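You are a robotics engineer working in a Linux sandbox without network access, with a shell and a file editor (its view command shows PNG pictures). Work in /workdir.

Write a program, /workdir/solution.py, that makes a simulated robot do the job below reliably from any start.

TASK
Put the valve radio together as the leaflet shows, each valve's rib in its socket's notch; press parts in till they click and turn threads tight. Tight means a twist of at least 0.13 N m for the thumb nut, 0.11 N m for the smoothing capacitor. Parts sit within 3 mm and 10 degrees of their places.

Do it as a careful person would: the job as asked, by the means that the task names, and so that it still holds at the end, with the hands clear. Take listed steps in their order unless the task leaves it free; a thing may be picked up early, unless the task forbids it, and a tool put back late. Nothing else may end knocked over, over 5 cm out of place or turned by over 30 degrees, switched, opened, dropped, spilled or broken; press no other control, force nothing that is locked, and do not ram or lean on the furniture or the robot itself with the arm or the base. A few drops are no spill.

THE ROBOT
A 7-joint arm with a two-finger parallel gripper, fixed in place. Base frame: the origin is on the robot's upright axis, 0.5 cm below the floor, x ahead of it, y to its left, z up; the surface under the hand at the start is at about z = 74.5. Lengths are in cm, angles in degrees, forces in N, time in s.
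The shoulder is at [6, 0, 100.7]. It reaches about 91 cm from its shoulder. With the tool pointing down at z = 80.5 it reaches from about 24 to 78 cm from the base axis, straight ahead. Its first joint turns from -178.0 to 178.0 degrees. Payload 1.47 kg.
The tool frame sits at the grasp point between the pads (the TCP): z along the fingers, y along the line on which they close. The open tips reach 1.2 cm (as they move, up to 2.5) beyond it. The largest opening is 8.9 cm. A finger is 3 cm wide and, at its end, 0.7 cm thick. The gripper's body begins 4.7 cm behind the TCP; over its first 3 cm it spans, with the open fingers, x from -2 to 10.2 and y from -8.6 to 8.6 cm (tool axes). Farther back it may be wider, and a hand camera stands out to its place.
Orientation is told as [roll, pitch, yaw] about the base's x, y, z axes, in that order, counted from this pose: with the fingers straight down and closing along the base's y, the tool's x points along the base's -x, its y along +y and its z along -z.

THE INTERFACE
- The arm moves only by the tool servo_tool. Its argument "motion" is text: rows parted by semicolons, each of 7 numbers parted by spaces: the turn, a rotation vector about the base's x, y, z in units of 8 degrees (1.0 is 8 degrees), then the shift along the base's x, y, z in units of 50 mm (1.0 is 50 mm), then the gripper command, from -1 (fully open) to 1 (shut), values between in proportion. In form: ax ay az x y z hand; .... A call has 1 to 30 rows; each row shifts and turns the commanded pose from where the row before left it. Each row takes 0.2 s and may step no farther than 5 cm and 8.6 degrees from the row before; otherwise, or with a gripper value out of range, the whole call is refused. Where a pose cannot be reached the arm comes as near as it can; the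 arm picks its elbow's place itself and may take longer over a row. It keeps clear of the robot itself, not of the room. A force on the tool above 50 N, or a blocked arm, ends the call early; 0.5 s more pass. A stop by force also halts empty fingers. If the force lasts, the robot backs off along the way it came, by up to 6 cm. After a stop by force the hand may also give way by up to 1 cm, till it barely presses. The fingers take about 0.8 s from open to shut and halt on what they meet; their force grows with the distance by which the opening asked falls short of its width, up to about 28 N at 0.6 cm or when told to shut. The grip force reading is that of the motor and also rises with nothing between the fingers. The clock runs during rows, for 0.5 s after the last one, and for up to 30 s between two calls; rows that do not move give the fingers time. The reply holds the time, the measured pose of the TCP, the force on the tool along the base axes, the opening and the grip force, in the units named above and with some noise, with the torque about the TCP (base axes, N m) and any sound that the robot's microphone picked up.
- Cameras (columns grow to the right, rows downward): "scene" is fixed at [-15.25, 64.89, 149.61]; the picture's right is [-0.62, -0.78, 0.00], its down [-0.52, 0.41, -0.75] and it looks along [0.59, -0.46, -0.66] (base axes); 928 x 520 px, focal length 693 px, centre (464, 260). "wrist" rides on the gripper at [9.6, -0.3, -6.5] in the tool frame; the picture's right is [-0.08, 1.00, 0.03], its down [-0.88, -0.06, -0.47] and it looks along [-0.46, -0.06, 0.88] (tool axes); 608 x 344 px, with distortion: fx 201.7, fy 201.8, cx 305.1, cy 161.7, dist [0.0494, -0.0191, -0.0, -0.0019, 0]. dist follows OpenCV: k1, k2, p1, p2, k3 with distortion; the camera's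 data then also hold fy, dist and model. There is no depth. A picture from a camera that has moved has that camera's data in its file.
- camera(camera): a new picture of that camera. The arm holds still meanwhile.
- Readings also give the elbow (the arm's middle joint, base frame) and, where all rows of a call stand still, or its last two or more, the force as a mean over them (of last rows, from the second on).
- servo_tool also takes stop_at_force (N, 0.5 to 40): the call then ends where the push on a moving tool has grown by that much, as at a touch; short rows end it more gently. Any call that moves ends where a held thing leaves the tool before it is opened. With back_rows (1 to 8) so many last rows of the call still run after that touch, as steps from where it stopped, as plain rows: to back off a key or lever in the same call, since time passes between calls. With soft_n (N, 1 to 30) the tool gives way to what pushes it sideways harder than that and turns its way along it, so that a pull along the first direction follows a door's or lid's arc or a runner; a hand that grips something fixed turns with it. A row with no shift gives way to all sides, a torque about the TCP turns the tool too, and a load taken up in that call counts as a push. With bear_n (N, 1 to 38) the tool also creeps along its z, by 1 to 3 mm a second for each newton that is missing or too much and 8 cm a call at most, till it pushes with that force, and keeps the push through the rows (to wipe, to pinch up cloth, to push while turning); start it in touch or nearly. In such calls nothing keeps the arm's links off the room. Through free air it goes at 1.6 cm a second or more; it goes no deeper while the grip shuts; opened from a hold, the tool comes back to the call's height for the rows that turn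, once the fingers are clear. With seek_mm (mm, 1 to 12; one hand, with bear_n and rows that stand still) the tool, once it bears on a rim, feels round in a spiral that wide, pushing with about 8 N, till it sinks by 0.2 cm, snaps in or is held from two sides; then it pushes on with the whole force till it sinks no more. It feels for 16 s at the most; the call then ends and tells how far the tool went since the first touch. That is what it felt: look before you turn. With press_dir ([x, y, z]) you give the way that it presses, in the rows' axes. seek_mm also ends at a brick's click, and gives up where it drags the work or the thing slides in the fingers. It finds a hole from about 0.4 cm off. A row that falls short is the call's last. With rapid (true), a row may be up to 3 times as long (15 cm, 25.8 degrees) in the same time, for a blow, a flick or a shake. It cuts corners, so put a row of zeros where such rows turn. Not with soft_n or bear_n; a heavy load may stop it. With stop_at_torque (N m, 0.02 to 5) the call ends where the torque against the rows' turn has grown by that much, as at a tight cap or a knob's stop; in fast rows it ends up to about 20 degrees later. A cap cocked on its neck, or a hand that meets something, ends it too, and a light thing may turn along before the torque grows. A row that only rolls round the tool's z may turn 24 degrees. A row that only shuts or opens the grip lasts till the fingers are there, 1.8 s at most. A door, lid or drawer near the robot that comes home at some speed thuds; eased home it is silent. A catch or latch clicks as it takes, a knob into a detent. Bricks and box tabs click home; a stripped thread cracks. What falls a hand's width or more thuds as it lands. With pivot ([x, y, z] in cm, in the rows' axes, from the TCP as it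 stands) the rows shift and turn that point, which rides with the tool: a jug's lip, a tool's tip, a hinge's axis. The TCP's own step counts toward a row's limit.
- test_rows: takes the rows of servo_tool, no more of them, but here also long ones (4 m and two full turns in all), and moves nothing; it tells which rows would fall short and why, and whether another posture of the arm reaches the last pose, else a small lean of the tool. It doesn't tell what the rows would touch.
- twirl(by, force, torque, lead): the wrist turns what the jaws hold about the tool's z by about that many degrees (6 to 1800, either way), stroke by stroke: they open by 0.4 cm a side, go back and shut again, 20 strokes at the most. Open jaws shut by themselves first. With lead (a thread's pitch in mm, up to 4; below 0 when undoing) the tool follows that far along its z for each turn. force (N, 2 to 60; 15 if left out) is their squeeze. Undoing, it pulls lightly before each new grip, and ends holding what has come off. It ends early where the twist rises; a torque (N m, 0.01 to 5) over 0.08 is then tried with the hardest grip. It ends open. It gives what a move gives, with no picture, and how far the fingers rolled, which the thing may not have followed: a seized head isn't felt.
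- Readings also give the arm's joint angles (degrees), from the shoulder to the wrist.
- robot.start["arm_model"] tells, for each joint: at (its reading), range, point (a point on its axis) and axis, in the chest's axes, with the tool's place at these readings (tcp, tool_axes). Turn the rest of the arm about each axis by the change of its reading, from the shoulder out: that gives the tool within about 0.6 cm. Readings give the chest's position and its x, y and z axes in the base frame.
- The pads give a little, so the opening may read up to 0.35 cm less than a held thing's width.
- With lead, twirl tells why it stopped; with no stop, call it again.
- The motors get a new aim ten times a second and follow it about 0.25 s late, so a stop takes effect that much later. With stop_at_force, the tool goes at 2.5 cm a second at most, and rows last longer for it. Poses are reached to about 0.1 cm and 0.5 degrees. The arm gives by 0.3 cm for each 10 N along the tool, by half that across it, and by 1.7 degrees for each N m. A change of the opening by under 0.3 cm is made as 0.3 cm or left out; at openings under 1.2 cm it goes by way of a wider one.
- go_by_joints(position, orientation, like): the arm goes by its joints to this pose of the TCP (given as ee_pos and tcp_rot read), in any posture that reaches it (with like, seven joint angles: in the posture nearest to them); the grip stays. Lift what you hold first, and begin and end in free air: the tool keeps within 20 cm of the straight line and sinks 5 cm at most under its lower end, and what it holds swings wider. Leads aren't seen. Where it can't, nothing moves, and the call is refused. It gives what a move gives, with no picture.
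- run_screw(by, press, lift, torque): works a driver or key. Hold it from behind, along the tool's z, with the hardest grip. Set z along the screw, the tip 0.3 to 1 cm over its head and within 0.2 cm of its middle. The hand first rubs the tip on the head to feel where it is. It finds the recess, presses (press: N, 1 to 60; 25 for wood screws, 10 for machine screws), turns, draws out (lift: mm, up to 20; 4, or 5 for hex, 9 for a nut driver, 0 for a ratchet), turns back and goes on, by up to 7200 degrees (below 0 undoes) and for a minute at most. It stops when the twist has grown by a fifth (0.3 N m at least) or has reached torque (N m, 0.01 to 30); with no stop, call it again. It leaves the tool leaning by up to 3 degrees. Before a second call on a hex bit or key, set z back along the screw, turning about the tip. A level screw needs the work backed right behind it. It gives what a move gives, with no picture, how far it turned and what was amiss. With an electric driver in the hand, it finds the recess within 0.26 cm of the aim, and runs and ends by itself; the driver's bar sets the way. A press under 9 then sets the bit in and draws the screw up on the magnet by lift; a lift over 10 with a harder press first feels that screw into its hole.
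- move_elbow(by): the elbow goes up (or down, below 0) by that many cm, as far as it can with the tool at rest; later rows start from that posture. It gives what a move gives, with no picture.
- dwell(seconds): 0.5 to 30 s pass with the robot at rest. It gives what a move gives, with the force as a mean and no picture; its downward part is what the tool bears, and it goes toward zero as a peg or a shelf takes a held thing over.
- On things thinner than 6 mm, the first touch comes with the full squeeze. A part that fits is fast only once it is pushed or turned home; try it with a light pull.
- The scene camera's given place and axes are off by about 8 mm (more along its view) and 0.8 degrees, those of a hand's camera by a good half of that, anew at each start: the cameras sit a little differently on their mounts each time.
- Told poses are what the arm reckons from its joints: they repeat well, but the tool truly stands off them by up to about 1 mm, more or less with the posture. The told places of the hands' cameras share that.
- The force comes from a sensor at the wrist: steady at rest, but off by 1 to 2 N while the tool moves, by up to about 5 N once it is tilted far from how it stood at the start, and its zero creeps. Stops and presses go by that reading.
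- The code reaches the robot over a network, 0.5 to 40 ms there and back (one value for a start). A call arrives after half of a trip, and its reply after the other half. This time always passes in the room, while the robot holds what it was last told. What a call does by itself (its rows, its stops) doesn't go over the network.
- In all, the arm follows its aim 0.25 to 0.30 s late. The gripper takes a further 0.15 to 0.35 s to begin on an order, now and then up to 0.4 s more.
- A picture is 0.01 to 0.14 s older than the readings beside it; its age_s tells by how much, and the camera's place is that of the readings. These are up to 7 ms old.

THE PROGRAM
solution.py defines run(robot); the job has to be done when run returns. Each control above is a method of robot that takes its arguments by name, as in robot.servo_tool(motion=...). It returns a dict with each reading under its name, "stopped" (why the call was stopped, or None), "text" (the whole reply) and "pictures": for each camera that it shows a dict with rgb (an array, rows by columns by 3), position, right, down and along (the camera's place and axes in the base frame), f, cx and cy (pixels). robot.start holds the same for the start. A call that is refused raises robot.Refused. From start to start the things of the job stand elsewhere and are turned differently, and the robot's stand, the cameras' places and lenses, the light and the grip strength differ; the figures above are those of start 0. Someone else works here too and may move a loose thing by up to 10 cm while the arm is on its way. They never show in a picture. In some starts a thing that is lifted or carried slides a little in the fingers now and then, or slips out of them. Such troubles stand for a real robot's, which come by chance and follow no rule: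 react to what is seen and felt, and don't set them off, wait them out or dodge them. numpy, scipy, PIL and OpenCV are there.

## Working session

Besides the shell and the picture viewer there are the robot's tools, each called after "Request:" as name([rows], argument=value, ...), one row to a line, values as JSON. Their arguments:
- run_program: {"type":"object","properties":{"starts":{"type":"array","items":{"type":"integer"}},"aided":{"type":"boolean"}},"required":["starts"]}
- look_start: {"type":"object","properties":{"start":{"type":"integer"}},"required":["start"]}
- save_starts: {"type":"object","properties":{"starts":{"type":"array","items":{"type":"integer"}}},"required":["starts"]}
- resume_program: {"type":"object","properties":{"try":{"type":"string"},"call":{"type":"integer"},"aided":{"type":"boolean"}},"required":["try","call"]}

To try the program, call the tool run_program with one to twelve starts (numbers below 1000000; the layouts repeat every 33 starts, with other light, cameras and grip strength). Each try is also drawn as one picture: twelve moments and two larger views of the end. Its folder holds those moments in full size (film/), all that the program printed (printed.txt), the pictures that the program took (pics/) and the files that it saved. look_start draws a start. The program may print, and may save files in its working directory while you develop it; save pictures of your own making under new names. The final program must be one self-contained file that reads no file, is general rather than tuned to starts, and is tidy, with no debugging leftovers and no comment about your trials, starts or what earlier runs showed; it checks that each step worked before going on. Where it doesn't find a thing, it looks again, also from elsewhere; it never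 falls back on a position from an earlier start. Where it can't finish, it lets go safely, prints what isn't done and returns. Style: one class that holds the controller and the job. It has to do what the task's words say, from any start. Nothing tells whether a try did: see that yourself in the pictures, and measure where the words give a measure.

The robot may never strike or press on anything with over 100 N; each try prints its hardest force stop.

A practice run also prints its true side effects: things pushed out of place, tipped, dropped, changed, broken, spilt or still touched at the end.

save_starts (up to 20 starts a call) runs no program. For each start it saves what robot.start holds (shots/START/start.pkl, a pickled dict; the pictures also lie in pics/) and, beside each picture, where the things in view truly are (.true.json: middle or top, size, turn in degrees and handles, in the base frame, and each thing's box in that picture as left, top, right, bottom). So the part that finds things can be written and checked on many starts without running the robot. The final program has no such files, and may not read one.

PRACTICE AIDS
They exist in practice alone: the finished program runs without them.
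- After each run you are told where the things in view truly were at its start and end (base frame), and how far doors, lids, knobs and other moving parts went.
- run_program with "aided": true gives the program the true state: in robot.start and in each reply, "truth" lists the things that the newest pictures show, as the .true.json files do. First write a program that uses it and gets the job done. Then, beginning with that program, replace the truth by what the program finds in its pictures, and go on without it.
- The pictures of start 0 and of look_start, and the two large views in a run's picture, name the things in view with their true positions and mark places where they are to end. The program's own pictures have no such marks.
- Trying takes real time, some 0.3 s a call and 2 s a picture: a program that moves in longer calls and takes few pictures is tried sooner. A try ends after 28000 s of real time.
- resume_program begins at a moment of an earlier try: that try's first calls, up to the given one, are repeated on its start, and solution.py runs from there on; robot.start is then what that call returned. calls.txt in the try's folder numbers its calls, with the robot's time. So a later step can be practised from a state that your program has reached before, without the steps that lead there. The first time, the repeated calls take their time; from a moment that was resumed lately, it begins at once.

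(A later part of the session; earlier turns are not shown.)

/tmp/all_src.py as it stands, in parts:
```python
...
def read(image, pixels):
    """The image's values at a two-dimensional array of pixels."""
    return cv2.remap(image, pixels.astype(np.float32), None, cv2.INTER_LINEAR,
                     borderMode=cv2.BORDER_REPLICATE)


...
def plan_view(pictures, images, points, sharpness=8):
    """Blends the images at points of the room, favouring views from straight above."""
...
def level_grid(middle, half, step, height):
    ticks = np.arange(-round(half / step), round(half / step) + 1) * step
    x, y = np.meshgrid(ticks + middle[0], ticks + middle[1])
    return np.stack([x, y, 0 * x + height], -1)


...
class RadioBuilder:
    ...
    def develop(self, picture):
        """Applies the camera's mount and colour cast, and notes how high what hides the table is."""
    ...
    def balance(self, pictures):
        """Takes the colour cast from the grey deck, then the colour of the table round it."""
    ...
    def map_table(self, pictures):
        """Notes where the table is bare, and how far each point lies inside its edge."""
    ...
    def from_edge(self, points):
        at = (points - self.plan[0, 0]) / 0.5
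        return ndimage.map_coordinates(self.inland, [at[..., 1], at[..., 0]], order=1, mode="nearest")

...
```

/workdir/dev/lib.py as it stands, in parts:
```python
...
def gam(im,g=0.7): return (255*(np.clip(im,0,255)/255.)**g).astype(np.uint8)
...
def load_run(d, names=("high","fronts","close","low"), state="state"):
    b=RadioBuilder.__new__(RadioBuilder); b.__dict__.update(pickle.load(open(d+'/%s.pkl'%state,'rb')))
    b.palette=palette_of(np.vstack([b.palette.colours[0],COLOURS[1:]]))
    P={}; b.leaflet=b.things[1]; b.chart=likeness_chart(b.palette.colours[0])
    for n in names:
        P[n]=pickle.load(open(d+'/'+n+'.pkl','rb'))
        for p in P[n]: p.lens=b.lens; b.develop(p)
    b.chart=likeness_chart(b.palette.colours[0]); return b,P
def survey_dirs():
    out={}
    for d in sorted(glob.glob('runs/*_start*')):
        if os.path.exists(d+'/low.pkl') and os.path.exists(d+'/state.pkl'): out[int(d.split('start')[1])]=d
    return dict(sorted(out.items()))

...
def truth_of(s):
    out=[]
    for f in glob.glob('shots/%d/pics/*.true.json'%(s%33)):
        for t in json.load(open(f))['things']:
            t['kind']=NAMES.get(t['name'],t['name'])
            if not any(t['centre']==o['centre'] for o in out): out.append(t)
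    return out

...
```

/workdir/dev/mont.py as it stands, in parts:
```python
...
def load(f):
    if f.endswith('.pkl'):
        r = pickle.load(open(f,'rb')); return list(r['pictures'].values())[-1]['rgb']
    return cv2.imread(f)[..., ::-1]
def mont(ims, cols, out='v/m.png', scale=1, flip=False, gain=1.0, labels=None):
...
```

```bash
cd /workdir && cat src/i_handle.py src/y_job.py src/z_dev.py
```

```text
    def find_rib(self, valve):
        """Turns a standing valve's pose to match its rib, looking from side after side."""
        angles = np.arange(0, 360, 3.0)
        middle, pictures = self.middle(valve), list(valve.pictures)
        face = [(0, -1.45, z) for z in (1.2, 1.45, 1.7)]
        points = np.array([apply(valve.pose @ turn(Z, angle) @ grow(self.scale), face) for angle in angles])
        outward = unit((points[:, 0] - middle) * (1, 1, 0))
        for _ in range(7):
            facing = np.array([outward @ unit((p.pose[:3, 3] - middle) * (1, 1, 0)) for p in pictures])
            whites = []
            for picture, faced in zip(pictures, facing):
                colours, shown = sample(picture, picture.image, points)
                faced *= shown.all(1) & (lean(unit(picture.pose[:3, 3] - points[:, 0])) > 17)
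                whites.append(colours.min((1, 2)) * (faced > 0.8))
            white = ndimage.minimum_filter1d(np.max(whites, 0), 3, mode="wrap")
            if white.max() > 85:
                log("rib", white.max(), len(pictures), np.sort(white)[-10])  #dev
                valve.pose = valve.pose @ turn(Z, angles[white.argmax()])
                return
            unseen = ndimage.uniform_filter1d(1.0 * (facing.max(0) < 0.85), 21, mode="wrap")
            bearing = heading(outward[ndimage.gaussian_filter1d(unseen, 3, mode="wrap").argmax()])
            pictures.append(self.look_at(valve.pose[:3, 3] + 2 * Z, 16, bearing, 38))
        raise RuntimeError("the valve's rib was not seen")

    def read_dial(self, dial):
        """Turns the dial's pose to match its print, whose red pointer is left of the middle."""
        tries = [self.refine(Record(kind="dial", pose=dial.pose @ shift(x * X)), dial.pictures)
                 for x in (-1, 0, 1)]
        dial.pose = max(tries, key=lambda seen: seen.grade).pose
        grid = level_grid((0, 0), 1.8, 0.05, 0.5)
        face = plan_view(dial.pictures, [picture.image for picture in dial.pictures],
                         apply(dial.pose, grid * self.scale))[0].mean(0)
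        red = -ndimage.gaussian_filter1d(face[:, 0] - face[:, 1], 3, order=2)
        pointer = grid[0, red.argmax(), 0]
        log("pointer", pointer, red.max(), [round(float(t.grade), 2) for t in tries])  #dev
        if not 0.45 < abs(pointer) < 1.15:
            raise RuntimeError("the dial's pointer was not seen")
        dial.pose = dial.pose @ turn(Z, 180 * (pointer > 0))

    def loose(self, kind):
        parts = [thing for thing in self.things if thing.kind == kind and not hasattr(thing, "seat")]
        return sorted(parts, key=lambda part: distance(part.pose, self.tool))

    def forget(self, *gone):
        self.things = [thing for thing in self.things if not any(thing is other for other in gone)]

    def look_round(self, middle):
        """Takes stock anew near a point, where something is not as it was."""
        middle = np.r_[middle[:2], self.table]
        along = heading(self.chassis.pose[:3, 0])
        pictures = [self.look_at(middle + 7 * turn(Z, along + bearing)[:3, 0], 26, along + bearing, 8)
                    for bearing in (30, 150, 270)]
        for thing in [thing for kind in set(KIT) for thing in self.loose(kind)]:
            if norm(self.middle(thing) - middle) < 18:
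                seen = self.refine(thing, pictures, (4, 3, 2))
                if seen.views > 1 and seen.grade < 0.15:
                    log("forget", thing.kind, seen.grade)  #dev
                    self.forget(thing)
        self.take_stock(pictures, middle, 24)

    def locate(self, kind):
        """A loose part of a kind, freshly seen from near by; it is searched for if it has gone."""
        for attempt in range(5):
            if not self.loose(kind):
                self.survey(11.0 * (attempt % 3 - 1))
            for part in self.loose(kind)[:1]:
                self.forget(part)
                found = self.close_look(part)
                if found:
                    self.things.append(found)
                    return found
                self.look_round(self.middle(part))
        raise LookupError(f"the {kind} was not found")

    def fix_chassis(self, picture):
        """Corrects the chassis's pose by a picture; what is mounted goes with it."""
        seen = self.refine(self.chassis, [picture], (6, 3, 2), (1, 1, 0.01, 0.01, 0.01, 2))
        log("chassis", seen.grade, (seen.pose - self.chassis.pose)[:2, 3], turn_between(self.chassis.pose, seen.pose)[2]); keep_fit("chassis", seen)  #dev
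        self.chassis.pose = seen.pose
        for thing in self.things:
            if hasattr(thing, "seat"):
                thing.pose = self.chassis.pose @ thing.seat

    # ---- choosing grips

    def grips(self, width, height, spin, slant=0.0, bite=0.0, aside=0.0, costs=0.0):
        """Poses of the tool in a part's frame. The pads pinch it at a height on its axis, with a
        bite beyond that point; the tool is spun round the axis and slants away from it."""
        back = np.multiply.outer(tip(width * self.scale) - bite, Z)
        poses = (turn(Z, spin) @ shift(height * self.scale * Z) @ turn(Y, slant) @ DOWN
                 @ shift(np.multiply.outer(aside, X) - back))
        return Record(width=width * self.scale, poses=poses, costs=costs + np.zeros(len(poses)))

    def top_grips(self, part):
        """The grips that suit mounting a part. A valve's rib is to face the camera."""
        form = HANDLING[part.kind]
        if part.kind == "fuse":
            return self.end_grips(part, (0,))
        if part.kind == "dial":
            spin, bite = combos((0, 180), (0, -0.45))
            return self.grips(form.width, form.tips, spin, 0, bite, costs=-6 * bite)
        if part.kind in VALVES:
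            spin = np.arange(40.0, 141, 10)
            return self.grips(form.width, form.tips, spin, costs=((spin - 90) / 60) ** 2)
        width = 1.12 if part.kind == "plug" else form.width
        return self.grips(width, form.tips, np.arange(0.0, 360, form.repeat))

    def end_grips(self, part, slants):
        """The grips that take a lying part by its two ends."""
        spin, slant, bite = combos((0, 180), slants, (0.1, -0.1))
        length = np.ptp(MODELS[part.kind].points[:, 2])
        grips = self.grips(length, 0, spin, slant, bite, costs=0.4 - 4 * bite)
        level = shift(self.middle(part)) @ turn(Z, heading(part.pose[:3, 2]) + 90)
        grips.poses = inv(part.pose) @ level @ grips.poses
        return grips

    def side_grips(self, part, slants):
        """The grips that take a part as it rests, at these slants to its axis."""
        form, lying = HANDLING[part.kind], 20 < lean(part.pose[:3, 2]) < 160
        rolls = (0, -8, 8, -16, 16, -22, 22) if lying else range(0, 360, 15)
        if part.kind == "can":
            rolls = (0,) if lying else range(0, 360, 90)
        roll, slant, flip, bite, aside = combos(rolls, slants, (-1, 1), (0.3, 0.5, 0.75, 1.0, 1.3),
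                                                (0, -0.4, 0.4, -0.8, 0.8))
        spin = lying * heading(part.pose[2, :2]) + roll + 90 * (1 - flip)
        grips = self.grips(form.width, form.side, spin, slant * flip, bite, aside)
        grips.costs += 1.5 / np.minimum(bite, 1.5 - np.abs(aside)) + lying * (roll / 12) ** 2
        return grips

    def handle_grips(self, width, spins):
        """The grips on the plug's handle that just keep clear of its disc."""
        spin, slant, aside = combos(spins, range(-56, 57, 8), np.arange(-0.6, 0.65, 0.05))
        sine, cosine = np.sin(np.radians(slant)), np.cos(np.radians(slant))
        bite = (0.9 * self.scale - 1.5 * np.abs(sine) + aside * sine) / cosine
        costs = np.where(bite > -0.55, np.exp(-2 * bite) + np.abs(aside), np.inf)
        return self.grips(width, 2.8, spin, slant, bite, aside, costs)

    def seats(self, kind, place):
        """The poses that a part may have in its place on the chassis."""
        poses = (self.chassis.pose @ shift(np.multiply(place, self.scale))
                 @ turn(Z, np.arange(0, 360, HANDLING[kind].repeat)))
        if kind == "fuse":
            poses = poses @ turn(Z, 90) @ turn(X, 90)
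        return Record(poses=poses, costs=np.zeros(len(poses)), floor=0.0, room=-0.1)

    def free_spots(self, part, stance):
        """Poses in which a part rests, tilted as in a stance, on open table within easy reach."""
        spots = self.plan[::5, ::5].reshape(-1, 3)
        reach = norm((spots - self.shoulder)[:, :2])
        keep = (self.from_edge(spots) > 6) & (reach > 32) & (reach < 66)
        keep &= self.grounds(spots[None])[0][1][0]
        spots, reach = spots[keep], reach[keep]
        room = self.room(spots[:, None] + 1.5 * Z, 0.0, [part], 99)
        faults = [(8 - room) / 2, (np.abs(reach - 48) - 8) / 6, (12 - self.from_edge(spots)) / 5]
        costs = norm(spots - self.middle(part)) / 30 + np.maximum(faults, 0).sum(0)
        costs[room < 3.5] = np.inf
        at, angle = combos(np.argsort(costs)[:80], range(0, 360, 20)).astype(int)
        stance = shift(-stance[:3, 3]) @ stance
        points = apply(stance, MODELS[part.kind].points * self.scale)
        rest = shift([*-points.mean(0)[:2], -points[:, 2].min()]) @ stance
        return Record(poses=shift(spots[at]) @ turn(Z, angle) @ rest, costs=costs[at],
                      floor=0.0, room=0.35)

    def rightings(self, part):
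        """Grips and goals, the best first, that stand a part up where it is easily taken."""
        tilt = lean(part.pose[:3, 2])
        if part.kind == "plug":
            block = self.loose("block")[0]
            place = np.multiply((*BLOCK_HOLES["plug"], BLOCK_TOP - 0.85), self.scale)
            hole = Record(poses=block.pose @ shift(place) @ turn(Z, np.arange(0, 360, 10)),
                          costs=np.zeros(36), floor=BLOCK_TOP * self.scale, room=0.0)
            yield self.handle_grips(1.12, (0, 180)), hole
            if tilt < 60:
                yield self.handle_grips(2.15, (90, 270)), hole
            for way in (-34, 34):
                yield self.side_grips(part, range(55, 100, 7)), self.free_spots(part, turn(X, way))
        elif part.kind != "fuse":
            slants = (0, 15, 30, 45) if tilt < 20 else range(30, 66, 7)
            yield self.side_grips(part, slants), self.free_spots(part, np.eye(4))

    def plan_detour(self, part):
        """A plan for standing a part up, or else for laying it where that can be done."""
        spots, open_ = self.free_spots(part, part.pose), part.kind == "fuse"
        for grips, goals in self.rightings(part):
            plan = self.plan_transfer(part, grips, goals)
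            if plan:
                return plan
            costs = self.grip_costs(part, grips, goals)
            if costs.min() < np.inf and not np.any(open_):
                poses = spots.poses @ grips.poses[costs.argmin()]
                joints, reached = inverse(self.arm, poses @ shift(-4 * Z))
                open_ = reached & (strain(joints) < 0.5) & (self.arm_room(joints) > 3)
                open_ &= self.hand_room(poses, grips.width + 2, [part], 9) > 1.5
        spots.costs += np.where(open_, 0, 20)
        choices = [self.side_grips(part, range(50, 141, 10))] * (part.kind != "fuse")
        choices += [self.end_grips(part, range(-40, 41, 10))] * (part.kind in ("fuse", "can"))
        return next(filter(None, (self.plan_transfer(part, grips, spots) for grips in choices)), None)

    def grip_costs(self, part, grips, goals):
        """The grips' costs, by how the tool leans and clears the ground at the part and the goals."""
        balls, costs = hand_balls(grips.width + 1.4, self.eye[:3, 3]), grips.costs
        for pose, floor in ((part.pose, 0.12), (goals.poses[0], goals.floor + 0.05)):
            tools = pose @ grips.poses
            lowest = (tools[:, 2, :3] @ balls[:, :3].T + tools[:, 2, 3:] - balls[:, 3]).min(1)
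            tilt = lean(-tools[:, :3, 2])
            costs = np.where((lowest > self.table + floor) & (tilt < 72), costs + (tilt / 55) ** 2, np.inf)
        return costs

    def grip_room(self, part, width, poses):
        """The room for the open hand at poses round a part, and on its way there."""
        return np.min([self.hand_room(way, width, [part], 0.35)
                       for way in (poses, poses @ shift(-3 * Z))], 0)

    def plan_transfer(self, part, grips, goals, spare_roll=0.0):
        """A grip with which the part can be taken from where it is and left at one of the goals."""
        best, costs = None, self.grip_costs(part, grips, goals)
        taking, leaving = (functools.partial(self.grip_room, part, grips.width + margin)
                           for margin in (1.4, 0.9))
        least = -0.1 if part.kind == "fuse" else 0.4
        for _ in range(10):
            take = self.choose(part.pose @ grips.poses, costs, taking, least, 0.7, back=4)
            if take is None or (best and take.cost > best.cost - 0.5):
                break
            grip = grips.poses[take.index]
            leave = self.choose(goals.poses @ grip, goals.costs, leaving, goals.room, 1.5, 4, spare_roll)
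            if leave and (best is None or take.cost + leave.cost < best.cost):
                best = Record(take=take, leave=leave, grip=grip, width=grips.width, goals=goals,
                              goal=goals.poses[leave.index], cost=take.cost + leave.cost)
            costs[norm(turn_between(grip, grips.poses)) < 7] = np.inf
        if best: log("plan", part.kind, best.cost, "lean", lean(-best.take.pose[:3, 2]), lean(-best.leave.pose[:3, 2]), "to", best.goal[:3, 3], lean(best.goal[:3, 2]))  #dev
        return best

    # ---- taking and putting down

    def open_to(self, width):
        self.held, self.width = None, min(width, WIDEST)
        self.stay()

    def rise(self, height):
        self.glide(shift(height * Z) @ self.aim, step=1.5)

    def feel_to(self, goal, force, step=0.12):
        """Moves slowly towards a pose till something is touched; gives the way that is left."""
        self.run_rows(self.rows_through([goal], step), stop_at_force=force)
        return distance(goal, self.tool)

    def lower_to(self, goal, force, beyond=0.4):
        """Lowers the tool till it touches; gives how far above a pose that is."""
        self.feel_to(shift(-beyond * Z) @ goal, force)
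        return (self.tool - goal)[2, 3]

    def take(self, part, plan):
        """Grips a part and lifts it, after a last look to see that it is still there."""
        self.open_to(plan.width + 1.4)
        points = apply(inv(plan.grip), MODELS[part.kind].points * self.scale)
        depth = tip(self.width) - points[np.abs(points[:, 0]) < 2, 2].min()
        back = shift(-np.clip(depth + 1.0, 3, 5) * Z)
        self.travel(plan.take.pose @ back, plan.take.joints)
        self.stay()
        seen = self.refine(part, [self.snap()], (5, 3, 2), (0.3, 0.3, 0.01, 0.01, 0.01, 2))
        log("last look", seen.grade, (self.middle(seen) - self.middle(part))[:2]); keep_fit("last", seen)  #dev
        if seen.grade < 0.15 or norm(self.middle(seen) - self.middle(part)) > 0.5:
            raise RuntimeError(f"the {part.kind} has been moved")
        if self.feel_to(plan.take.pose, 6.0, 0.4) > 0.35:
            raise RuntimeError(f"the fingers met something beside the {part.kind}")
        self.stay(jaw=1.0)
        self.held, part.grip, part.width = part, inv(self.tool) @ part.pose, plan.width
        self.rise(3)
        self.check_grip()

    def check_grip(self):
        if abs(self.state["opening"] + 0.1 - self.held.width) > 0.4:
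            raise RuntimeError(f"the {self.held.kind} is not in the fingers as it should be")

    def see_grip(self, picture):
        """Corrects by a picture how the held part sits in the fingers."""
        part, pads = self.held, self.tool @ shift(1.5 * Z)
        part.grip[1, 3] -= apply(part.grip, MODELS[part.kind].middle * self.scale)[1]
        part.pose = self.tool @ part.grip
        seen = self.refine(part, [picture], (10, 5, 3, 2), (0.1, 0.01, 0.1, 0.1, 2, 0.1), pads)
        log("in hand", seen.grade, (inv(self.tool) @ seen.pose - part.grip)[:3, 3], turn_between(part.grip, inv(self.tool) @ seen.pose)); keep_fit("hand", seen)  #dev
        if part.kind in VALVES:
            kind, part.kind = part.kind, "rib"
            part.pose = self.refine(part, [picture], (5, 3, 2, 2), (0.01,) * 5 + (12,), part.pose).pose
            part.kind = kind
        part.grip = inv(self.tool) @ part.pose

    def let_go(self, margin):
        part = self.held
        part.pose = self.tool @ part.grip
        self.open_to(part.width + margin)
        self.glide(self.aim @ shift(-4.5 * Z), step=1.5)

    def put_down(self, part, plan):
        """Leaves the held part at the plan's goal, on the table or in the block's hole."""
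        goal = plan.goal @ inv(part.grip)
        self.travel(shift(3 * Z) @ goal, plan.leave.joints)
        self.glide(shift(1.2 * Z) @ goal, step=1.0)
        self.check_grip()
        left = self.lower_to(goal, 2.5, 0.7)
        for offset in (0.12, -0.12, 0.24, -0.24, 0.36, -0.36) * bool(plan.goals.floor):
            log("hole", left)  #dev
            if left < 0.45:
                break
            aim = shift(offset * plan.goal[:3, 0]) @ goal
            self.glide(shift(0.4 * Z) @ self.aim, shift((left + 0.4) * Z) @ aim, step=0.3)
            left = self.lower_to(aim, 2.5)
        log("put down", left)  #dev
        self.let_go(1.4)

    # ---- mounting

    def make_ready(self, kind, place):
        """A part of a kind and a plan for mounting it; it is stood up or brought nearer if need be."""
        for _ in range(6):
            if kind == "plug":
                self.locate("block")
            part = self.locate(kind)
            if kind == "fuse" or lean(part.pose[:3, 2]) < 20:
                if kind == "fuse":
                    part.pose = shift(self.middle(part)) @ turn(Z, heading(part.pose[:3, 2]) + 90) @ turn(X, 90)
                elif kind == "dial":
                    self.read_dial(part)
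                elif kind in VALVES:
                    self.find_rib(part)
                plan = self.plan_transfer(part, self.top_grips(part), self.seats(kind, place),
                                          200 * (kind in TIGHT))
                if plan:
                    return part, plan
            keep_state(self, "s%04d" % _N[0])  #dev
            plan = self.plan_detour(part)
            if plan is None:
                raise RuntimeError(f"there is no way to grip the {kind}")
            self.take(part, plan)
            self.put_down(part, plan)
        raise RuntimeError(f"the {kind} does not stay as it is put")

    def lead_in(self, part, plan):
        """Brings the held part over its seat and lowers it; gives the tool's pose for it to be home."""
        seat, entry = inv(self.chassis.pose) @ plan.goal, HANDLING[part.kind].entry * self.scale
        self.travel(shift((entry + 2.5) * Z) @ plan.leave.pose, plan.leave.joints)
        self.glide(shift((entry + 1.2) * Z) @ plan.leave.pose, step=1.0)
        self.stay()
        self.check_grip()
        picture = self.snap()
        self.see_grip(picture)
        self.fix_chassis(picture)
        home = self.chassis.pose @ seat @ inv(part.grip)
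        self.glide(shift((entry + 0.5) * Z) @ home, step=0.4)
        left = self.lower_to(home, 4)
        log("LEFT", part.kind, left, "of", entry); self.snap()  #dev
        if left > 0.6 * entry and part.kind not in ("fuse", "nut", "capacitor"):
            self.stay(3, bear_n=9, seek_mm=3)
            log("after seek", (self.tool - home)[:3, 3])  #dev
        return seat, home

    def press(self, forces, home):
        """Bears down harder and harder till there is a click; tells whether there was one."""
        for force in forces:
            if self.sounds:
                break
            self.stay(4, bear_n=force)
            log("after bear", force, (self.tool - home)[:3, 3])  #dev
        self.stay(3, bear_n=1.5)
        return bool(self.sounds)

    def push_on(self, part):
        """Presses a part home with the tips of the shut fingers."""
        top = apply(part.pose, MODELS[part.kind].points * self.scale)[:, 2].max()
        goal = shift(np.r_[self.middle(part)[:2], top + tip(0)] - self.tool[:3, 3]) @ self.tool
        self.glide(shift(2.5 * Z) @ goal, step=1.5)
        self.open_to(0.0)
        self.glide(shift(1.0 * Z) @ goal, step=1.0)
        log("top at", self.lower_to(goal, 4))  #dev
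        clicked = self.press((12, 20, 28, 38), goal)
        self.rise(3)
        return clicked

    def screw(self, part, home):
        for _ in range(4):
            self.run_rows([np.r_[-16 * Z, 0, 0, 0]] * 3, bear_n=5, stop_at_torque=0.15)
            log("after turn", (self.tool - home)[:3, 3], self.joints[6])  #dev
        self.held = None
        for _ in range(8):
            self.command("twirl", by=360, force=20, torque=TIGHT[part.kind] + 0.05, lead=2)
            log("after twirl", (self.tool - home)[:3, 3], self.joints[6]); self.snap()  #dev
            if "twist" in str(self.state["stopped"]) or "tight" in self.state["text"]:
                break
        self.held = part

    def mount(self, kind, place):
        part, plan = self.make_ready(kind, place)
        keep_state(self, "s%04d" % _N[0])  #dev
        self.take(part, plan)
        self.sounds = ""
        seat, home = self.lead_in(part, plan)
        clicked = True
        if kind in TIGHT:
            self.screw(part, home)
        else:
            clicked = kind != "fuse" and self.press((10, 17, 24, 30), home)
        self.let_go(0.9)
        part.seat, part.pose = seat, self.chassis.pose @ seat
        self.snap()  #dev
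        if not clicked and kind != "dial":
            clicked = self.push_on(part)
        log("DONE", kind, clicked)  #dev

    def recover(self):
        """Gets clear after a step has gone wrong; what is still held is put down on the table."""
        part = self.held
        if part and self.state["opening"] < 0.6:
            part.pose = self.tool @ part.grip
            self.open_to(2.0)
        self.run_rows(self.rows_through([shift(5 * Z) @ self.tool], 1.5))
        if self.held:
            spots = self.free_spots(part, np.eye(4) if part.kind != "fuse" else resting("fuse", 90))
            poses = spots.poses @ inv(part.grip)
            leave = self.choose(poses, spots.costs, functools.partial(self.grip_room, part, part.width + 1), -0.5)
            self.put_down(part, Record(goal=spots.poses[leave.index], goals=spots, leave=leave))

    def build(self):
        self.find_chassis()
        self.survey()
        self.unknown_height = 0.0
        log("missing", self.missing())  #dev
        for kind, place in [STEPS[i] for i in (0, 5, 7, 9, 10, 11, 12, 13, 15)]:
            for _ in range(2):
                try:
                    self.mount(kind, place)
                    break
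                except Exception as trouble:
                    import traceback; log("TROUBLE", trouble, [(f.name, f.lineno) for f in traceback.extract_tb(trouble.__traceback__)][1:])  #dev
                    keep_state(self, "t%04d" % _N[0])  #dev
                    self.recover()


def run(robot):
    RadioBuilder(robot).build()
import pickle as _pk, time as _tm
_T0 = _tm.time(); _LOG = [None]; _B = [None]; _N = [0]
np.set_printoptions(precision=2, suppress=True, linewidth=200)
def log(*a):
    if _LOG[0] is None: print(*[round(float(x), 2) if isinstance(x, (float, np.floating)) else x for x in a]); return
    print("[%d %.0f/%.0f]" % (_N[0], _B[0].state["t"], _tm.time() - _T0), *[round(float(x), 2) if isinstance(x, (float, np.floating)) else x for x in a], file=_LOG[0], flush=True)
def keep(name, pictures):
    if _LOG[0]: _pk.dump([Record(rgb=p.rgb, told=p.told, hand=p.hand) for p in pictures], open(name + ".pkl", "wb"))
def keep_state(b, name="state"):
    class P(_pk.Pickler):
        def reducer_override(s, o):
            if isinstance(o, Record) and hasattr(o, "kind"): return Record, (), {k: v for k, v in o.__dict__.items() if k not in ("fit", "pictures")}
            return NotImplemented
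    if _LOG[0]:
        with open(name + ".pkl", "wb") as f: P(f).dump({k: v for k, v in b.__dict__.items() if k not in ("robot", "chart", "overview")})
class _Spy:
    def __init__(s, r): s._r = r; s.start = r.start; s.Refused = r.Refused
    def __getattr__(s, n):
        def call(**k):
            _N[0] += 1
            try: r = getattr(s._r, n)(**k)
            except s.Refused as e:
                _N[0] -= 1; log("REFUSED", n, _B[0].joints, np.array(k.get("like", 0)), str(e)[:60]); raise
            if "ee_pos" in r:
                extra = {a: b for a, b in r.items() if a not in _PLAIN and b is not None and not a.startswith(("stopped in", "stops so"))}
                opts = {a: b for a, b in k.items() if a not in ("motion", "position", "orientation", "like", "stop_at_force")}
                if "by as much as was asked" in str(extra.get("stopped")): del extra["stopped"]
                if extra or opts:
                    log("  >", n[:5], opts, "z %.2f F" % r["ee_pos"][2], np.round(r["force"], 1), "T", np.round(r["torque"], 2), "open %.2f" % r["opening"], extra)
                print(_N[0], n, k, "\n", r["text"], file=_TXT[0], flush=True)
            if n == "camera":
                w = r["pictures"][k["camera"]]; _pk.dump(dict(rgb=w["rgb"], told=_B[0].camera_pose(w), opening=_B[0].state["opening"], things=[Record(kind=t.kind, pose=t.pose) for t in _B[0].things], held=_B[0].held and (_B[0].held.kind, _B[0].held.grip)), open("p%04d.pkl" % _N[0], "wb"))
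            if "truth" in r: _TRUTH[0] = r["truth"]; print(_N[0], r["truth"], file=_TXT[1], flush=True)
            return r
        return call
def run(robot):
    _LOG[0] = open("log.txt", "w"); _TXT[:] = open("replies.txt", "w"), open("truth.txt", "w"); _B[0] = b = RadioBuilder(_Spy(robot))
    try: b.build()
    except Exception:
        import traceback; log("CRASH", traceback.format_exc()); print("CRASH")
    log("end"); print("real %.0f cpu %.0f" % (_tm.time() - _T0, _tm.process_time()))
def keep_look(b, guess, pictures, found):
    log("look", guess.kind, [(round(float(c.score), 2), round(float(c.grade), 2), int(lean(c.pose[:3, 2]))) for c in found[:2]], b.middle(found[0]) if found else None, found[0].pose[2, :3] if found and guess.kind == "plug" else "")
    if found: keep_fit("look", found[0])
_TXT = []; _TRUTH = [None]
_PLAIN = ("t", "ee_pos", "tcp_rot", "force", "torque", "opening", "grasp_force", "joint angles", "elbow", "chest position", "chest axes", "text", "pictures", "truth", "joints allow a turn about the tool's z of", "mean force")
def _gam(im, g=0.7): return (255*(np.clip(im, 0, 255)/255.)**g).astype(np.uint8)
def keep_fit(name, seen):
    if not _LOG[0] or not hasattr(seen, "fit") or not seen.fit.views: return
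    p, e = seen.fit.views[0]; px = project(p.lens, apply(inv(p.pose) @ seen.pose @ grow(_B[0].scale), e.points))
    c = (px.min(0) + px.max(0)) / 2; h = max((px.max(0) - px.min(0)).max() / 2 + 14, 25); sc = 150 / h
    M = np.array([[sc, 0, 150 - c[0] * sc], [0, sc, 150 - c[1] * sc]]); im = cv2.warpAffine(_gam(p.image), M, (300, 300), flags=cv2.INTER_CUBIC)
    for a, b, w, n in zip(px, e.found, e.weight, e.across):
        cv2.circle(im, tuple(np.round((M @ [*a, 1]) * 4).astype(int)), 3, (0, 255, 0) if w > 0.3 and abs((a - b) @ n) < 1 else (255, 0, 255), -1, cv2.LINE_AA, 2)
    cv2.imwrite("f%04d_%s_%s.jpg" % (_N[0], name, seen.kind), im[..., ::-1])
```

```bash
cd /workdir && cat dev/lib.py dev/ed.py dev/lg.sh dev/moves.py dev/det.py build.sh; ls dev runs; nproc; free -g
```

```text
import glob, pickle, json, os, sys, time
sys.path.insert(0,'/workdir/dev'); os.chdir('/workdir')
from mont import mont
_src=''.join(open(f).read() for f in sorted(glob.glob('/workdir/src/[a-z]_*.py')))
open('/tmp/all_src.py','w').write(_src)
exec(compile(_src,'/tmp/all_src.py','exec'))
np.set_printoptions(precision=2,suppress=True,linewidth=170)
def gam(im,g=0.7): return (255*(np.clip(im,0,255)/255.)**g).astype(np.uint8)
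def draw_fit(p,e,sc=3,box=None,pose=None):
    px=e.pixels if pose is None else project(p.lens,apply(pose,e.points))
    if box is None:
        c=(px.min(0)+px.max(0))/2; h=max((px.max(0)-px.min(0)).max()/2+8,15); box=(c[0]-h,c[1]-h,2*h,2*h); sc=sc*100/(2*h)
    M=np.array([[sc,0,-box[0]*sc],[0,sc,-box[1]*sc]],float)
    im=cv2.warpAffine(gam(p.image),M,(int(round(box[2]*sc)),int(round(box[3]*sc))),flags=cv2.INTER_CUBIC)
    for a,b,w,n in zip(px,e.found,e.weight,e.across):
        good=w>0.3 and abs((a-b)@n)<1
        cv2.circle(im,tuple(np.round((M@[*a,1])*4).astype(int)),4,(0,255,0) if good else (255,0,255),-1,cv2.LINE_AA,2)
    return im
def load_run(d, names=("high","fronts","close","low"), state="state"):
    b=RadioBuilder.__new__(RadioBuilder); b.__dict__.update(pickle.load(open(d+'/%s.pkl'%state,'rb')))
    b.palette=palette_of(np.vstack([b.palette.colours[0],COLOURS[1:]]))
    P={}; b.leaflet=b.things[1]; b.chart=likeness_chart(b.palette.colours[0])
    for n in names:
        P[n]=pickle.load(open(d+'/'+n+'.pkl','rb'))
        for p in P[n]: p.lens=b.lens; b.develop(p)
    b.chart=likeness_chart(b.palette.colours[0]); return b,P
def survey_dirs():
    out={}
    for d in sorted(glob.glob('runs/*_start*')):
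        if os.path.exists(d+'/low.pkl') and os.path.exists(d+'/state.pkl'): out[int(d.split('start')[1])]=d
    return dict(sorted(out.items()))

NAMES={'round shield':'shield','dial plate':'dial','grey radio valve':'grey','red radio valve':'red','gold radio valve':'gold','clear radio valve':'clear','square coil can':'can','cream knob':'knob','thumb nut':'nut','smoothing capacitor':'capacitor','voltage link':'plug','cartridge fuse':'fuse','parts block':'block','radio chassis':'chassis'}
def truth_of(s):
    out=[]
    for f in glob.glob('shots/%d/pics/*.true.json'%(s%33)):
        for t in json.load(open(f))['things']:
            t['kind']=NAMES.get(t['name'],t['name'])
            if not any(t['centre']==o['centre'] for o in out): out.append(t)
    return out

def load23():
    d='runs/007_start23'; C=pickle.load(open(d+'/calib.pkl','rb')); P={}
    class Rb: start=pickle.load(open('shots/23/start.pkl','rb'))
    b=RadioBuilder(Rb); b.gain=np.float32([1,1.03,1.12])*0.85; b.scale=.94; b.table=73.6; b.unknown_height=0
    b.palette=palette_of(np.vstack([(165,160,160),COLOURS[1:]]))
    b.chassis=Record(kind='chassis',pose=shift([41,30.6,73.6])@turn(Z,-59.4)); b.things=[b.chassis]
    for k in C:
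        w=pickle.load(open(f'{d}/{k}.pkl','rb'))['pictures']['wrist']
        P[k]=b.develop(Record(lens=b.lens,rgb=w['rgb'],told=b.camera_pose(w),hand=hand_model(8.9)))
    ch=[p for k,p in P.items() if k[:2]=='ch']; b.calibrate(ch,(8,5,3,2))
    for p in P.values(): b.develop(p)
    b.leaflet=Record(kind='leaflet',pose=b.chassis.pose@shift(60*Y)@turn(X,60)); b.plan=level_grid((41,30),75,.5,b.table); b.inland=b.plan[...,0]*0+9
    b.chart=likeness_chart(b.palette.colours[0]); return b,P

def state_at(run,n,pre='s'):
    d='runs/'+run; f=[f for f in sorted(glob.glob(d+'/%s[0-9]*.pkl'%pre)) if int(f[-8:-4])<=n][-1]
    return load_run(d,(),f.split('/')[-1][:-4])[0]
def pic_at(b,run,n):
    w=pickle.load(open('runs/%s/p%04d.pkl'%(run,n),'rb'))
    p=b.develop(Record(lens=b.lens,rgb=w['rgb'],told=w['told'],hand=hand_model(w['opening']))); p.n=n; p.info=w; return p
def pics_in(b,run,a,z): return [pic_at(b,run,int(f[-8:-4])) for f in sorted(glob.glob('runs/%s/p[0-9]*.pkl'%run)) if a<=int(f[-8:-4])<=z]
def crop(p,pt,half,size=240,g=0.7):
    pt=np.asarray(pt,float); q=apply(inv(p.pose),pt); c=project(p.lens,q); h=half*200/q[2]; sc=size/2/h
    M=np.array([[-sc,0,size/2+c[0]*sc],[0,-sc,size/2+c[1]*sc]]); return cv2.warpAffine(gam(p.image,g),M,(size,size),flags=cv2.INTER_CUBIC)
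def reply(run,n):
    import re
    s='\n'+open('runs/%s/replies.txt'%run).read(); blk=s[s.index('\n%d '%n):][:6000]
    return {k:eval(re.search(r'\n ?%s: (\[.*?\]|[-\d.]+)'%k,blk).group(1)) for k in('ee_pos','tcp_rot','force','torque','opening','grasp_force','joint angles')}
import glob
def rep(old,new,count=1):
    hits=[f for f in glob.glob('/workdir/src/*.py') if old in open(f).read()]
    assert len(hits)==1,(hits,old)
    s=open(hits[0]).read(); assert count==0 or s.count(old)==count,(s.count(old),old)
    open(hits[0],'w').write(s.replace(old,new))
def fn(name,new):
    """replace a def (function or method) by new text"""
    import re
    hits=[]
    for f in glob.glob('/workdir/src/[a-y]*.py'):
        s=open(f).read(); m=re.search(r'^( *)def %s\('%name,s,re.M)
        if m: hits.append((f,s,m))
    assert len(hits)==1,(name,len(hits))
    f,s,m=hits[0]; ind=len(m.group(1))
    e=re.search(r'\n+(?= {0,%d}\S)|\s*\Z'%ind,s[m.end():])
    end=m.end()+e.start()
    if new.strip(): s=s[:m.start()]+new.strip('\n')+s[end:]
    else: s=s[:m.start()]+s[m.end()+e.end():]
    open(f,'w').write(s)
#!/bin/bash
# lg.sh rundir from to [width]
awk -v a=$2 -v b=$3 '{n=substr($1,2)+0; if(n>=a && n<=b) print}' /workdir/runs/$1/log.txt | sed -E "s/^\[([0-9]+) [0-9\/]*\]/\1/; s/ +/ /g; s/\[ /[/g; s/ \]/]/g; s/'//g; s/ \{\}//g; s/> servo //" | cut -c1-${4:-170}
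import sys,numpy as np
for run in sys.argv[1:]:
    seen=[]; out=[]
    for line in open('/workdir/runs/%s/truth.txt'%run):
        n,rest=line.split(' ',1); n=int(n); T=eval(rest)
        if isinstance(T,dict): T=[t for v in T.values() for t in (v['things'] if isinstance(v,dict) else v)]
        for t in T:
            c=np.array(t['centre']); same=[s for s in seen if s[0]==t['name'] and np.linalg.norm(s[1]-c)<0.35]
            if same: same[0][2]=n; continue
            old=[s for s in seen if s[0]==t['name']]
            if old and n>45:
                o=min(old,key=lambda s:np.linalg.norm(s[1]-c)); out.append('%d(%d) %s %s t%d'%(n,o[2],t['name'].replace(' radio valve','').split()[-1],' '.join('%.1f'%v for v in c),t.get('tilt',0)))
            seen.append([t['name'],c,n])
    print('==',run,' | '.join(out))
import os; os.environ['OMP_NUM_THREADS']=os.environ['OPENBLAS_NUM_THREADS']='1'
exec(open('/workdir/dev/lib.py').read()); cv2.setNumThreads(1)
D=survey_dirs(); log=lambda *a:None
def one(s):
    b,P=load_run(D[s]); T=truth_of(s); t0=time.time(); b.unknown_height=0; b.things=b.things[:2]
    b.balance(P['high']+P['close']); [b.develop(p) for p in P['low']]; b.map_table(P['low']+P['high']); looks=[]
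    err=lambda c:min([norm(b.middle(c)-t['centre']) for t in T if t['kind']==c.kind] or [-1])
    def cl(g):
        ok=err(g)<2.5 and (g.kind!='fuse' or g.pose[2,3]>b.table+1.5); looks.append((g.kind,round(g.grade,2),'' if ok else 'FALSE')); return g if ok else None
    b.close_look=cl
    b.take_stock(P['low'],b.chassis.pose[:3,3],64)
    print(s,'missing',b.missing(),'bad',[(c.kind,round(err(c),1),round(c.grade,2)) for c in b.things[2:] if err(c)>0.3],'looks',' '.join('%s%s%s'%l for l in looks),'%.0f'%(time.time()-t0),flush=True)
np.set_printoptions(legacy='1.25')
from multiprocessing import Pool
with Pool(2) as p: R=p.map(one,list(map(int,sys.argv[1:])) or list(D),1)
#!/bin/bash
cd /workdir
if [ "$1" = final ]; then cat src/[a-y]_*.py | grep -v '#dev$' > solution.py; else cat src/[a-z]_*.py $1 > solution.py; fi
python3 -c "exec(open('/workdir/solution.py').read())"
dev:
arm0.py
ba.py
base0.py
collect0.py
colstats.py
crop.py
det.py
diag.py
ed.py
exp.py
exp_settle.py
fit23.py
hand.py
kin0.py
lg.sh
lib.py
mont.py
moves.py
plans.py
refine.py

runs:
002_start1
005_start0
006_start0
007_start23
008_start19
008_start7
009_start0
009_start1
009_start10
009_start11
009_start12
009_start2
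009_start3
009_start4
009_start5
009_start6
009_start8
009_start9
010_start0
010_start4
011_start0
012_start13
012_start14
012_start15
012_start16
012_start17
012_start18
012_start20
012_start21
013_start14
014_start0
2
               total        used        free      shared  buff/cache   available
Mem:               3           0           3           0           0           3
Swap:              0           0           0
```

```bash
cd /workdir && for s in 15 16 17; do echo == $s; grep -nE "stock|missing|look " runs/012_start$s/log.txt | sed -E "s/^[0-9]+:\[([0-9]+) [0-9\/]*\]/\1/" | awk '/missing/{print; exit} /look/{print}' | cut -c1-150; done; python3 dev/det.py 13 14 15 16 17 20
```

```text
== 15
82 look red [(0.78, 0.82, 85), (0.53, 0.08, 0)] [39.91 52.48 75.42] 
88 look clear [(0.58, 0.76, 82), (0.25, 0.17, 0)] [45.78 46.01 75.71] 
94 look knob [(0.49, 0.68, 0)] [37.54 44.39 75.03] 
102 look nut [(0.32, 0.4, 0)] [35.09 -3.47 74.67] 
109 look fuse [(0.37, 0.33, 90), (0.37, 0.33, 90)] [52.49 -2.4  76.45] 
117 look can [(0.8, 0.82, 90), (0.59, 0.41, 82)] [27.84 57.32 75.54] 
117 missing ['gold', 'shield', 'can']
== 16
91 look clear [(0.6, 0.77, 81), (0.32, 0.17, 0)] [54.78 26.37 75.01] 
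99 look shield [(0.73, 0.8, 0)] [38.29 49.56 76.57] 
108 look plug [(0.65, 0.55, 94), (0.63, 0.43, 16)] [25.79 -7.96 74.63] [ 1.   -0.01 -0.07]
114 look fuse [(0.53, 0.45, 87), (0.53, 0.44, 92)] [ 29.7  -21.99  75.77] 
123 look grey [(0.19, 0.07, 92), (0.16, 0.07, 82)] [30.88 38.76 74.79] 
129 look grey [(0.1, 0.04, 0), (0.15, 0.0, 88)] [31.32 43.32 76.2 ] 
135 look grey [(0.18, 0.07, 89), (0.24, 0.04, 0)] [30.98 39.08 74.62] 
141 look grey [] None 
147 look grey [(0.14, 0.02, 0), (0.12, 0.0, 88)] [31.47 44.83 76.21] 
147 missing ['grey']
== 17
86 look shield [(0.68, 0.73, 0)] [ 0.81 57.4  76.39] 
92 look clear [(0.49, 0.75, 81), (0.22, 0.08, 0)] [35.51 76.62 74.81] 
98 look shield [(0.63, 0.7, 0)] [ 4.14 69.49 76.33] 
104 look can [(0.47, 0.55, 91), (0.37, 0.25, 89)] [16.36 71.12 74.58] 
111 look knob [(0.35, 0.58, 0)] [ 9.18 46.35 74.12] 
117 look fuse [(0.24, 0.22, 87), (0.24, 0.22, 91)] [47.83 13.03 75.58] 
123 look fuse [(0.22, 0.23, 90), (0.22, 0.22, 90)] [47.8  13.06 75.6 ] 
129 look fuse [(0.24, 0.22, 89), (0.24, 0.22, 90)] [47.8  13.06 75.61] 
135 look fuse [(0.24, 0.21, 86), (0.24, 0.21, 93)] [47.82 13.02 75.61] 
144 look fuse [(0.22, 0.14, 89), (0.22, 0.13, 90)] [-10.5   64.74  73.64] 
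150 look fuse [(0.17, 0.1, 89), (0.17, 0.1, 90)] [-10.14  64.27  73.65] 
150 missing ['fuse']
13 missing [] bad [] looks clear0.75 fuse0.29 33
14 missing [] bad [] looks gold0.86 clear0.7 fuse0.42 34
16 missing ['grey'] bad [] looks clear0.68 shield0.48 plug0.43 fuse0.32 grey0.24FALSE grey0.24FALSE grey0.24FALSE grey0.11FALSE grey0.24FALSE 46
15 missing ['grey', 'clear', 'shield', 'can', 'capacitor'] bad [] looks clear0.33FALSE fuse0.35 nut0.48 grey0.36FALSE clear0.24FALSE clear0.23FALSE clear0.21FALSE grey0.22FALSE clear0.21FALSE clear0.33FALSE grey0.36FALSE clear0.24FALSE clear0.23FALSE clear0.16FALSE clear0.21FALSE grey0.18FALSE grey0.22FALSE can0.14FALSE can0.14FALSE grey0.13FALSE can0.11FALSE shield0.11FALSE clear0.21FALSE grey0.1FALSE 54
20 missing [] bad [] looks clear0.6 shield0.5 fuse0.36 36
17 missing ['shield', 'can', 'capacitor'] bad [('grey', 10.9, 0.58)] looks clear0.81 shield0.49 fuse0.22 shield0.12FALSE shield0.12FALSE 44
```

```bash
cd /workdir && grep -h "last look" runs/012_start*/log.txt | awk '{print $5}' | sort -n | head -8 | tr '\n' ' '; ls runs/012_start*/f*_last_fuse.jpg; grep -B1 "has been moved" runs/012_start*/log.txt | grep "last look"; cat dev/mont.py dev/diag.py
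```

```text
0.0 0.02 0.02 0.04 0.07 0.07 0.28 0.34 runs/012_start13/f0310_last_fuse.jpg
runs/012_start15/f0444_last_fuse.jpg
runs/012_start15/f0545_last_fuse.jpg
runs/012_start17/f0498_last_fuse.jpg
runs/012_start17/f0509_last_fuse.jpg
runs/012_start20/f0467_last_fuse.jpg
runs/012_start20/f0478_last_fuse.jpg
runs/012_start13/log.txt-[240 348/278] last look 0.44 [ 0.42 -0.29]
runs/012_start15/log.txt-[444 699/552] last look 0.0 [0.03 0.01]
runs/012_start15/log.txt-[545 821/628] last look 0.02 [ 0.04 -0.  ]
runs/012_start17/log.txt-[498 760/585] last look 0.02 [ 0.01 -0.01]
runs/012_start17/log.txt-[509 772/592] last look 0.04 [ 0.05 -0.01]
runs/012_start20/log.txt-[467 762/581] last look 0.07 [0.04 0.01]
runs/012_start20/log.txt-[478 775/588] last look 0.07 [ 0.01 -0.05]
import sys, pickle, numpy as np, cv2
def load(f):
    if f.endswith('.pkl'):
        r = pickle.load(open(f,'rb')); return list(r['pictures'].values())[-1]['rgb']
    return cv2.imread(f)[..., ::-1]
def mont(ims, cols, out='v/m.png', scale=1, flip=False, gain=1.0, labels=None):
    o=[]
    for i,im in enumerate(ims):
        if im.ndim==2: im=np.repeat(im[...,None],3,2)
        if flip: im=im[::-1,::-1]
        im=np.clip(im.astype(np.float32)*gain,0,255).astype(np.uint8)
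        if scale!=1: im=cv2.resize(im,None,fx=scale,fy=scale,interpolation=cv2.INTER_CUBIC if scale>1 else cv2.INTER_AREA)
        im=np.ascontiguousarray(im)
        if labels: cv2.putText(im,str(labels[i]),(2,12),0,0.42,(0,255,255),1)
        o.append(im)
    h=max(i.shape[0] for i in o); w=max(i.shape[1] for i in o)
    rows=-(-len(o)//cols); M=np.zeros((rows*h,cols*w,3),np.uint8)
    for i,im in enumerate(o): M[i//cols*h:i//cols*h+im.shape[0], i%cols*w:i%cols*w+im.shape[1]]=im
    cv2.imwrite(out,M[...,::-1])
if __name__=='__main__':
    cols,scale,flip,gain=int(sys.argv[1]),float(sys.argv[2]),int(sys.argv[3]),float(sys.argv[4])
    mont([load(f) for f in sys.argv[5:]],cols,scale=scale,flip=flip,gain=gain,labels=[f.split('/')[-1] for f in sys.argv[5:]])
exec(open('/workdir/dev/lib.py').read())
D=survey_dirs(); ims=[];L=[]
for a in sys.argv[1:]:
    s,kind=a.split(':'); s=int(s)
    b,P=load_run(D[s]); b.things=b.things[:2]; b.unknown_height=0;b.balance(P['high']+P['close']); [b.develop(p) for p in P['low']]; b.map_table(P['low']+P['high'])
    R=[]
    for t in truth_of(s):
        if t['kind']==kind:
            m=np.array(t['centre']); h=18 if kind=='dial' else 7
            C=[c for c in b.candidates([kind],P['low'],m,max(h,9.5)) if norm(b.middle(c)-m)<3]
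            R.append((C[0].rank if C else 0,m,C))
    _,m,C=min(R,key=lambda r:r[0])
    print(a,'edge %.1f'%b.from_edge(m[None])[0],[(round(float(c.score),2),round(float(c.grade),2),round(float(norm(b.middle(c)-m)),1)) for c in C])
    g=level_grid(m,h,h/90,b.table+1.5); ims.append(gam(plan_view(P['low'],[p.image for p in P['low']],g,6)[0]));L+=[a,'','','']
    ims.append(draw_fit(*C[0].fit.views[0],1.8) if C else ims[-1]*0)
    for paint in {'clear':('black','anode'),'knob':('brass','cream'),'dial':('brown','black'),'can':('copper','brown')}.get(kind,('black',kind)):
        ims.append(plan_view(P['low'],[b.chart[PAINT[paint],colour_codes(p.image)] for p in P['low']],g,6)[0]*255)
mont(ims,8,labels=L)
```

```bash
cd /workdir && rm -f v/m.png && cat > dev/planv.py <<'E'
exec(open('/workdir/dev/lib.py').read())
D=survey_dirs(); ims=[]
for s in map(int,sys.argv[1:]):
    b,P=load_run(D[s]); b.things=b.things[:2]; b.unknown_height=0;b.balance(P['high']+P['close']); [b.develop(p) for p in P['low']]; b.map_table(P['low']+P['high'])
    g=level_grid(b.chassis.pose[:2,3],72,0.3,b.table+1)
    im=gam(plan_view(P['low'],[p.image for p in P['low']],g,8)[0]); e=b.from_edge(g); im[np.abs(e)<0.3]=(255,0,255)
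    px=lambda c:tuple(np.int32((np.array(c[:2])-g[0,0,:2])/0.3).tolist())
    for t in truth_of(s): cv2.circle(im,px(t['centre']),13,(0,255,0),1)
    for p in P['low']: cv2.circle(im,px(p.pose[:3,3]),3,(255,0,0),-1)
    ims.append(im[::-1])
mont(ims,3,labels=sys.argv[1:])
E
python3 dev/planv.py 15 16 17; python3 -c "
import sys; sys.path.insert(0,'dev')
from mont import *; import glob
f=sorted(glob.glob('runs/012_start*/f*_last_fuse.jpg'))[::2]+sorted(glob.glob('runs/012_start17/f*_look_fuse.jpg'))[:1]+sorted(glob.glob('runs/012_start13/f0240*'))
mont([load(x) for x in f],6,'v/m2.png',scale=0.8,labels=[x[8:] for x in f])"
```

```text
(no output)
```

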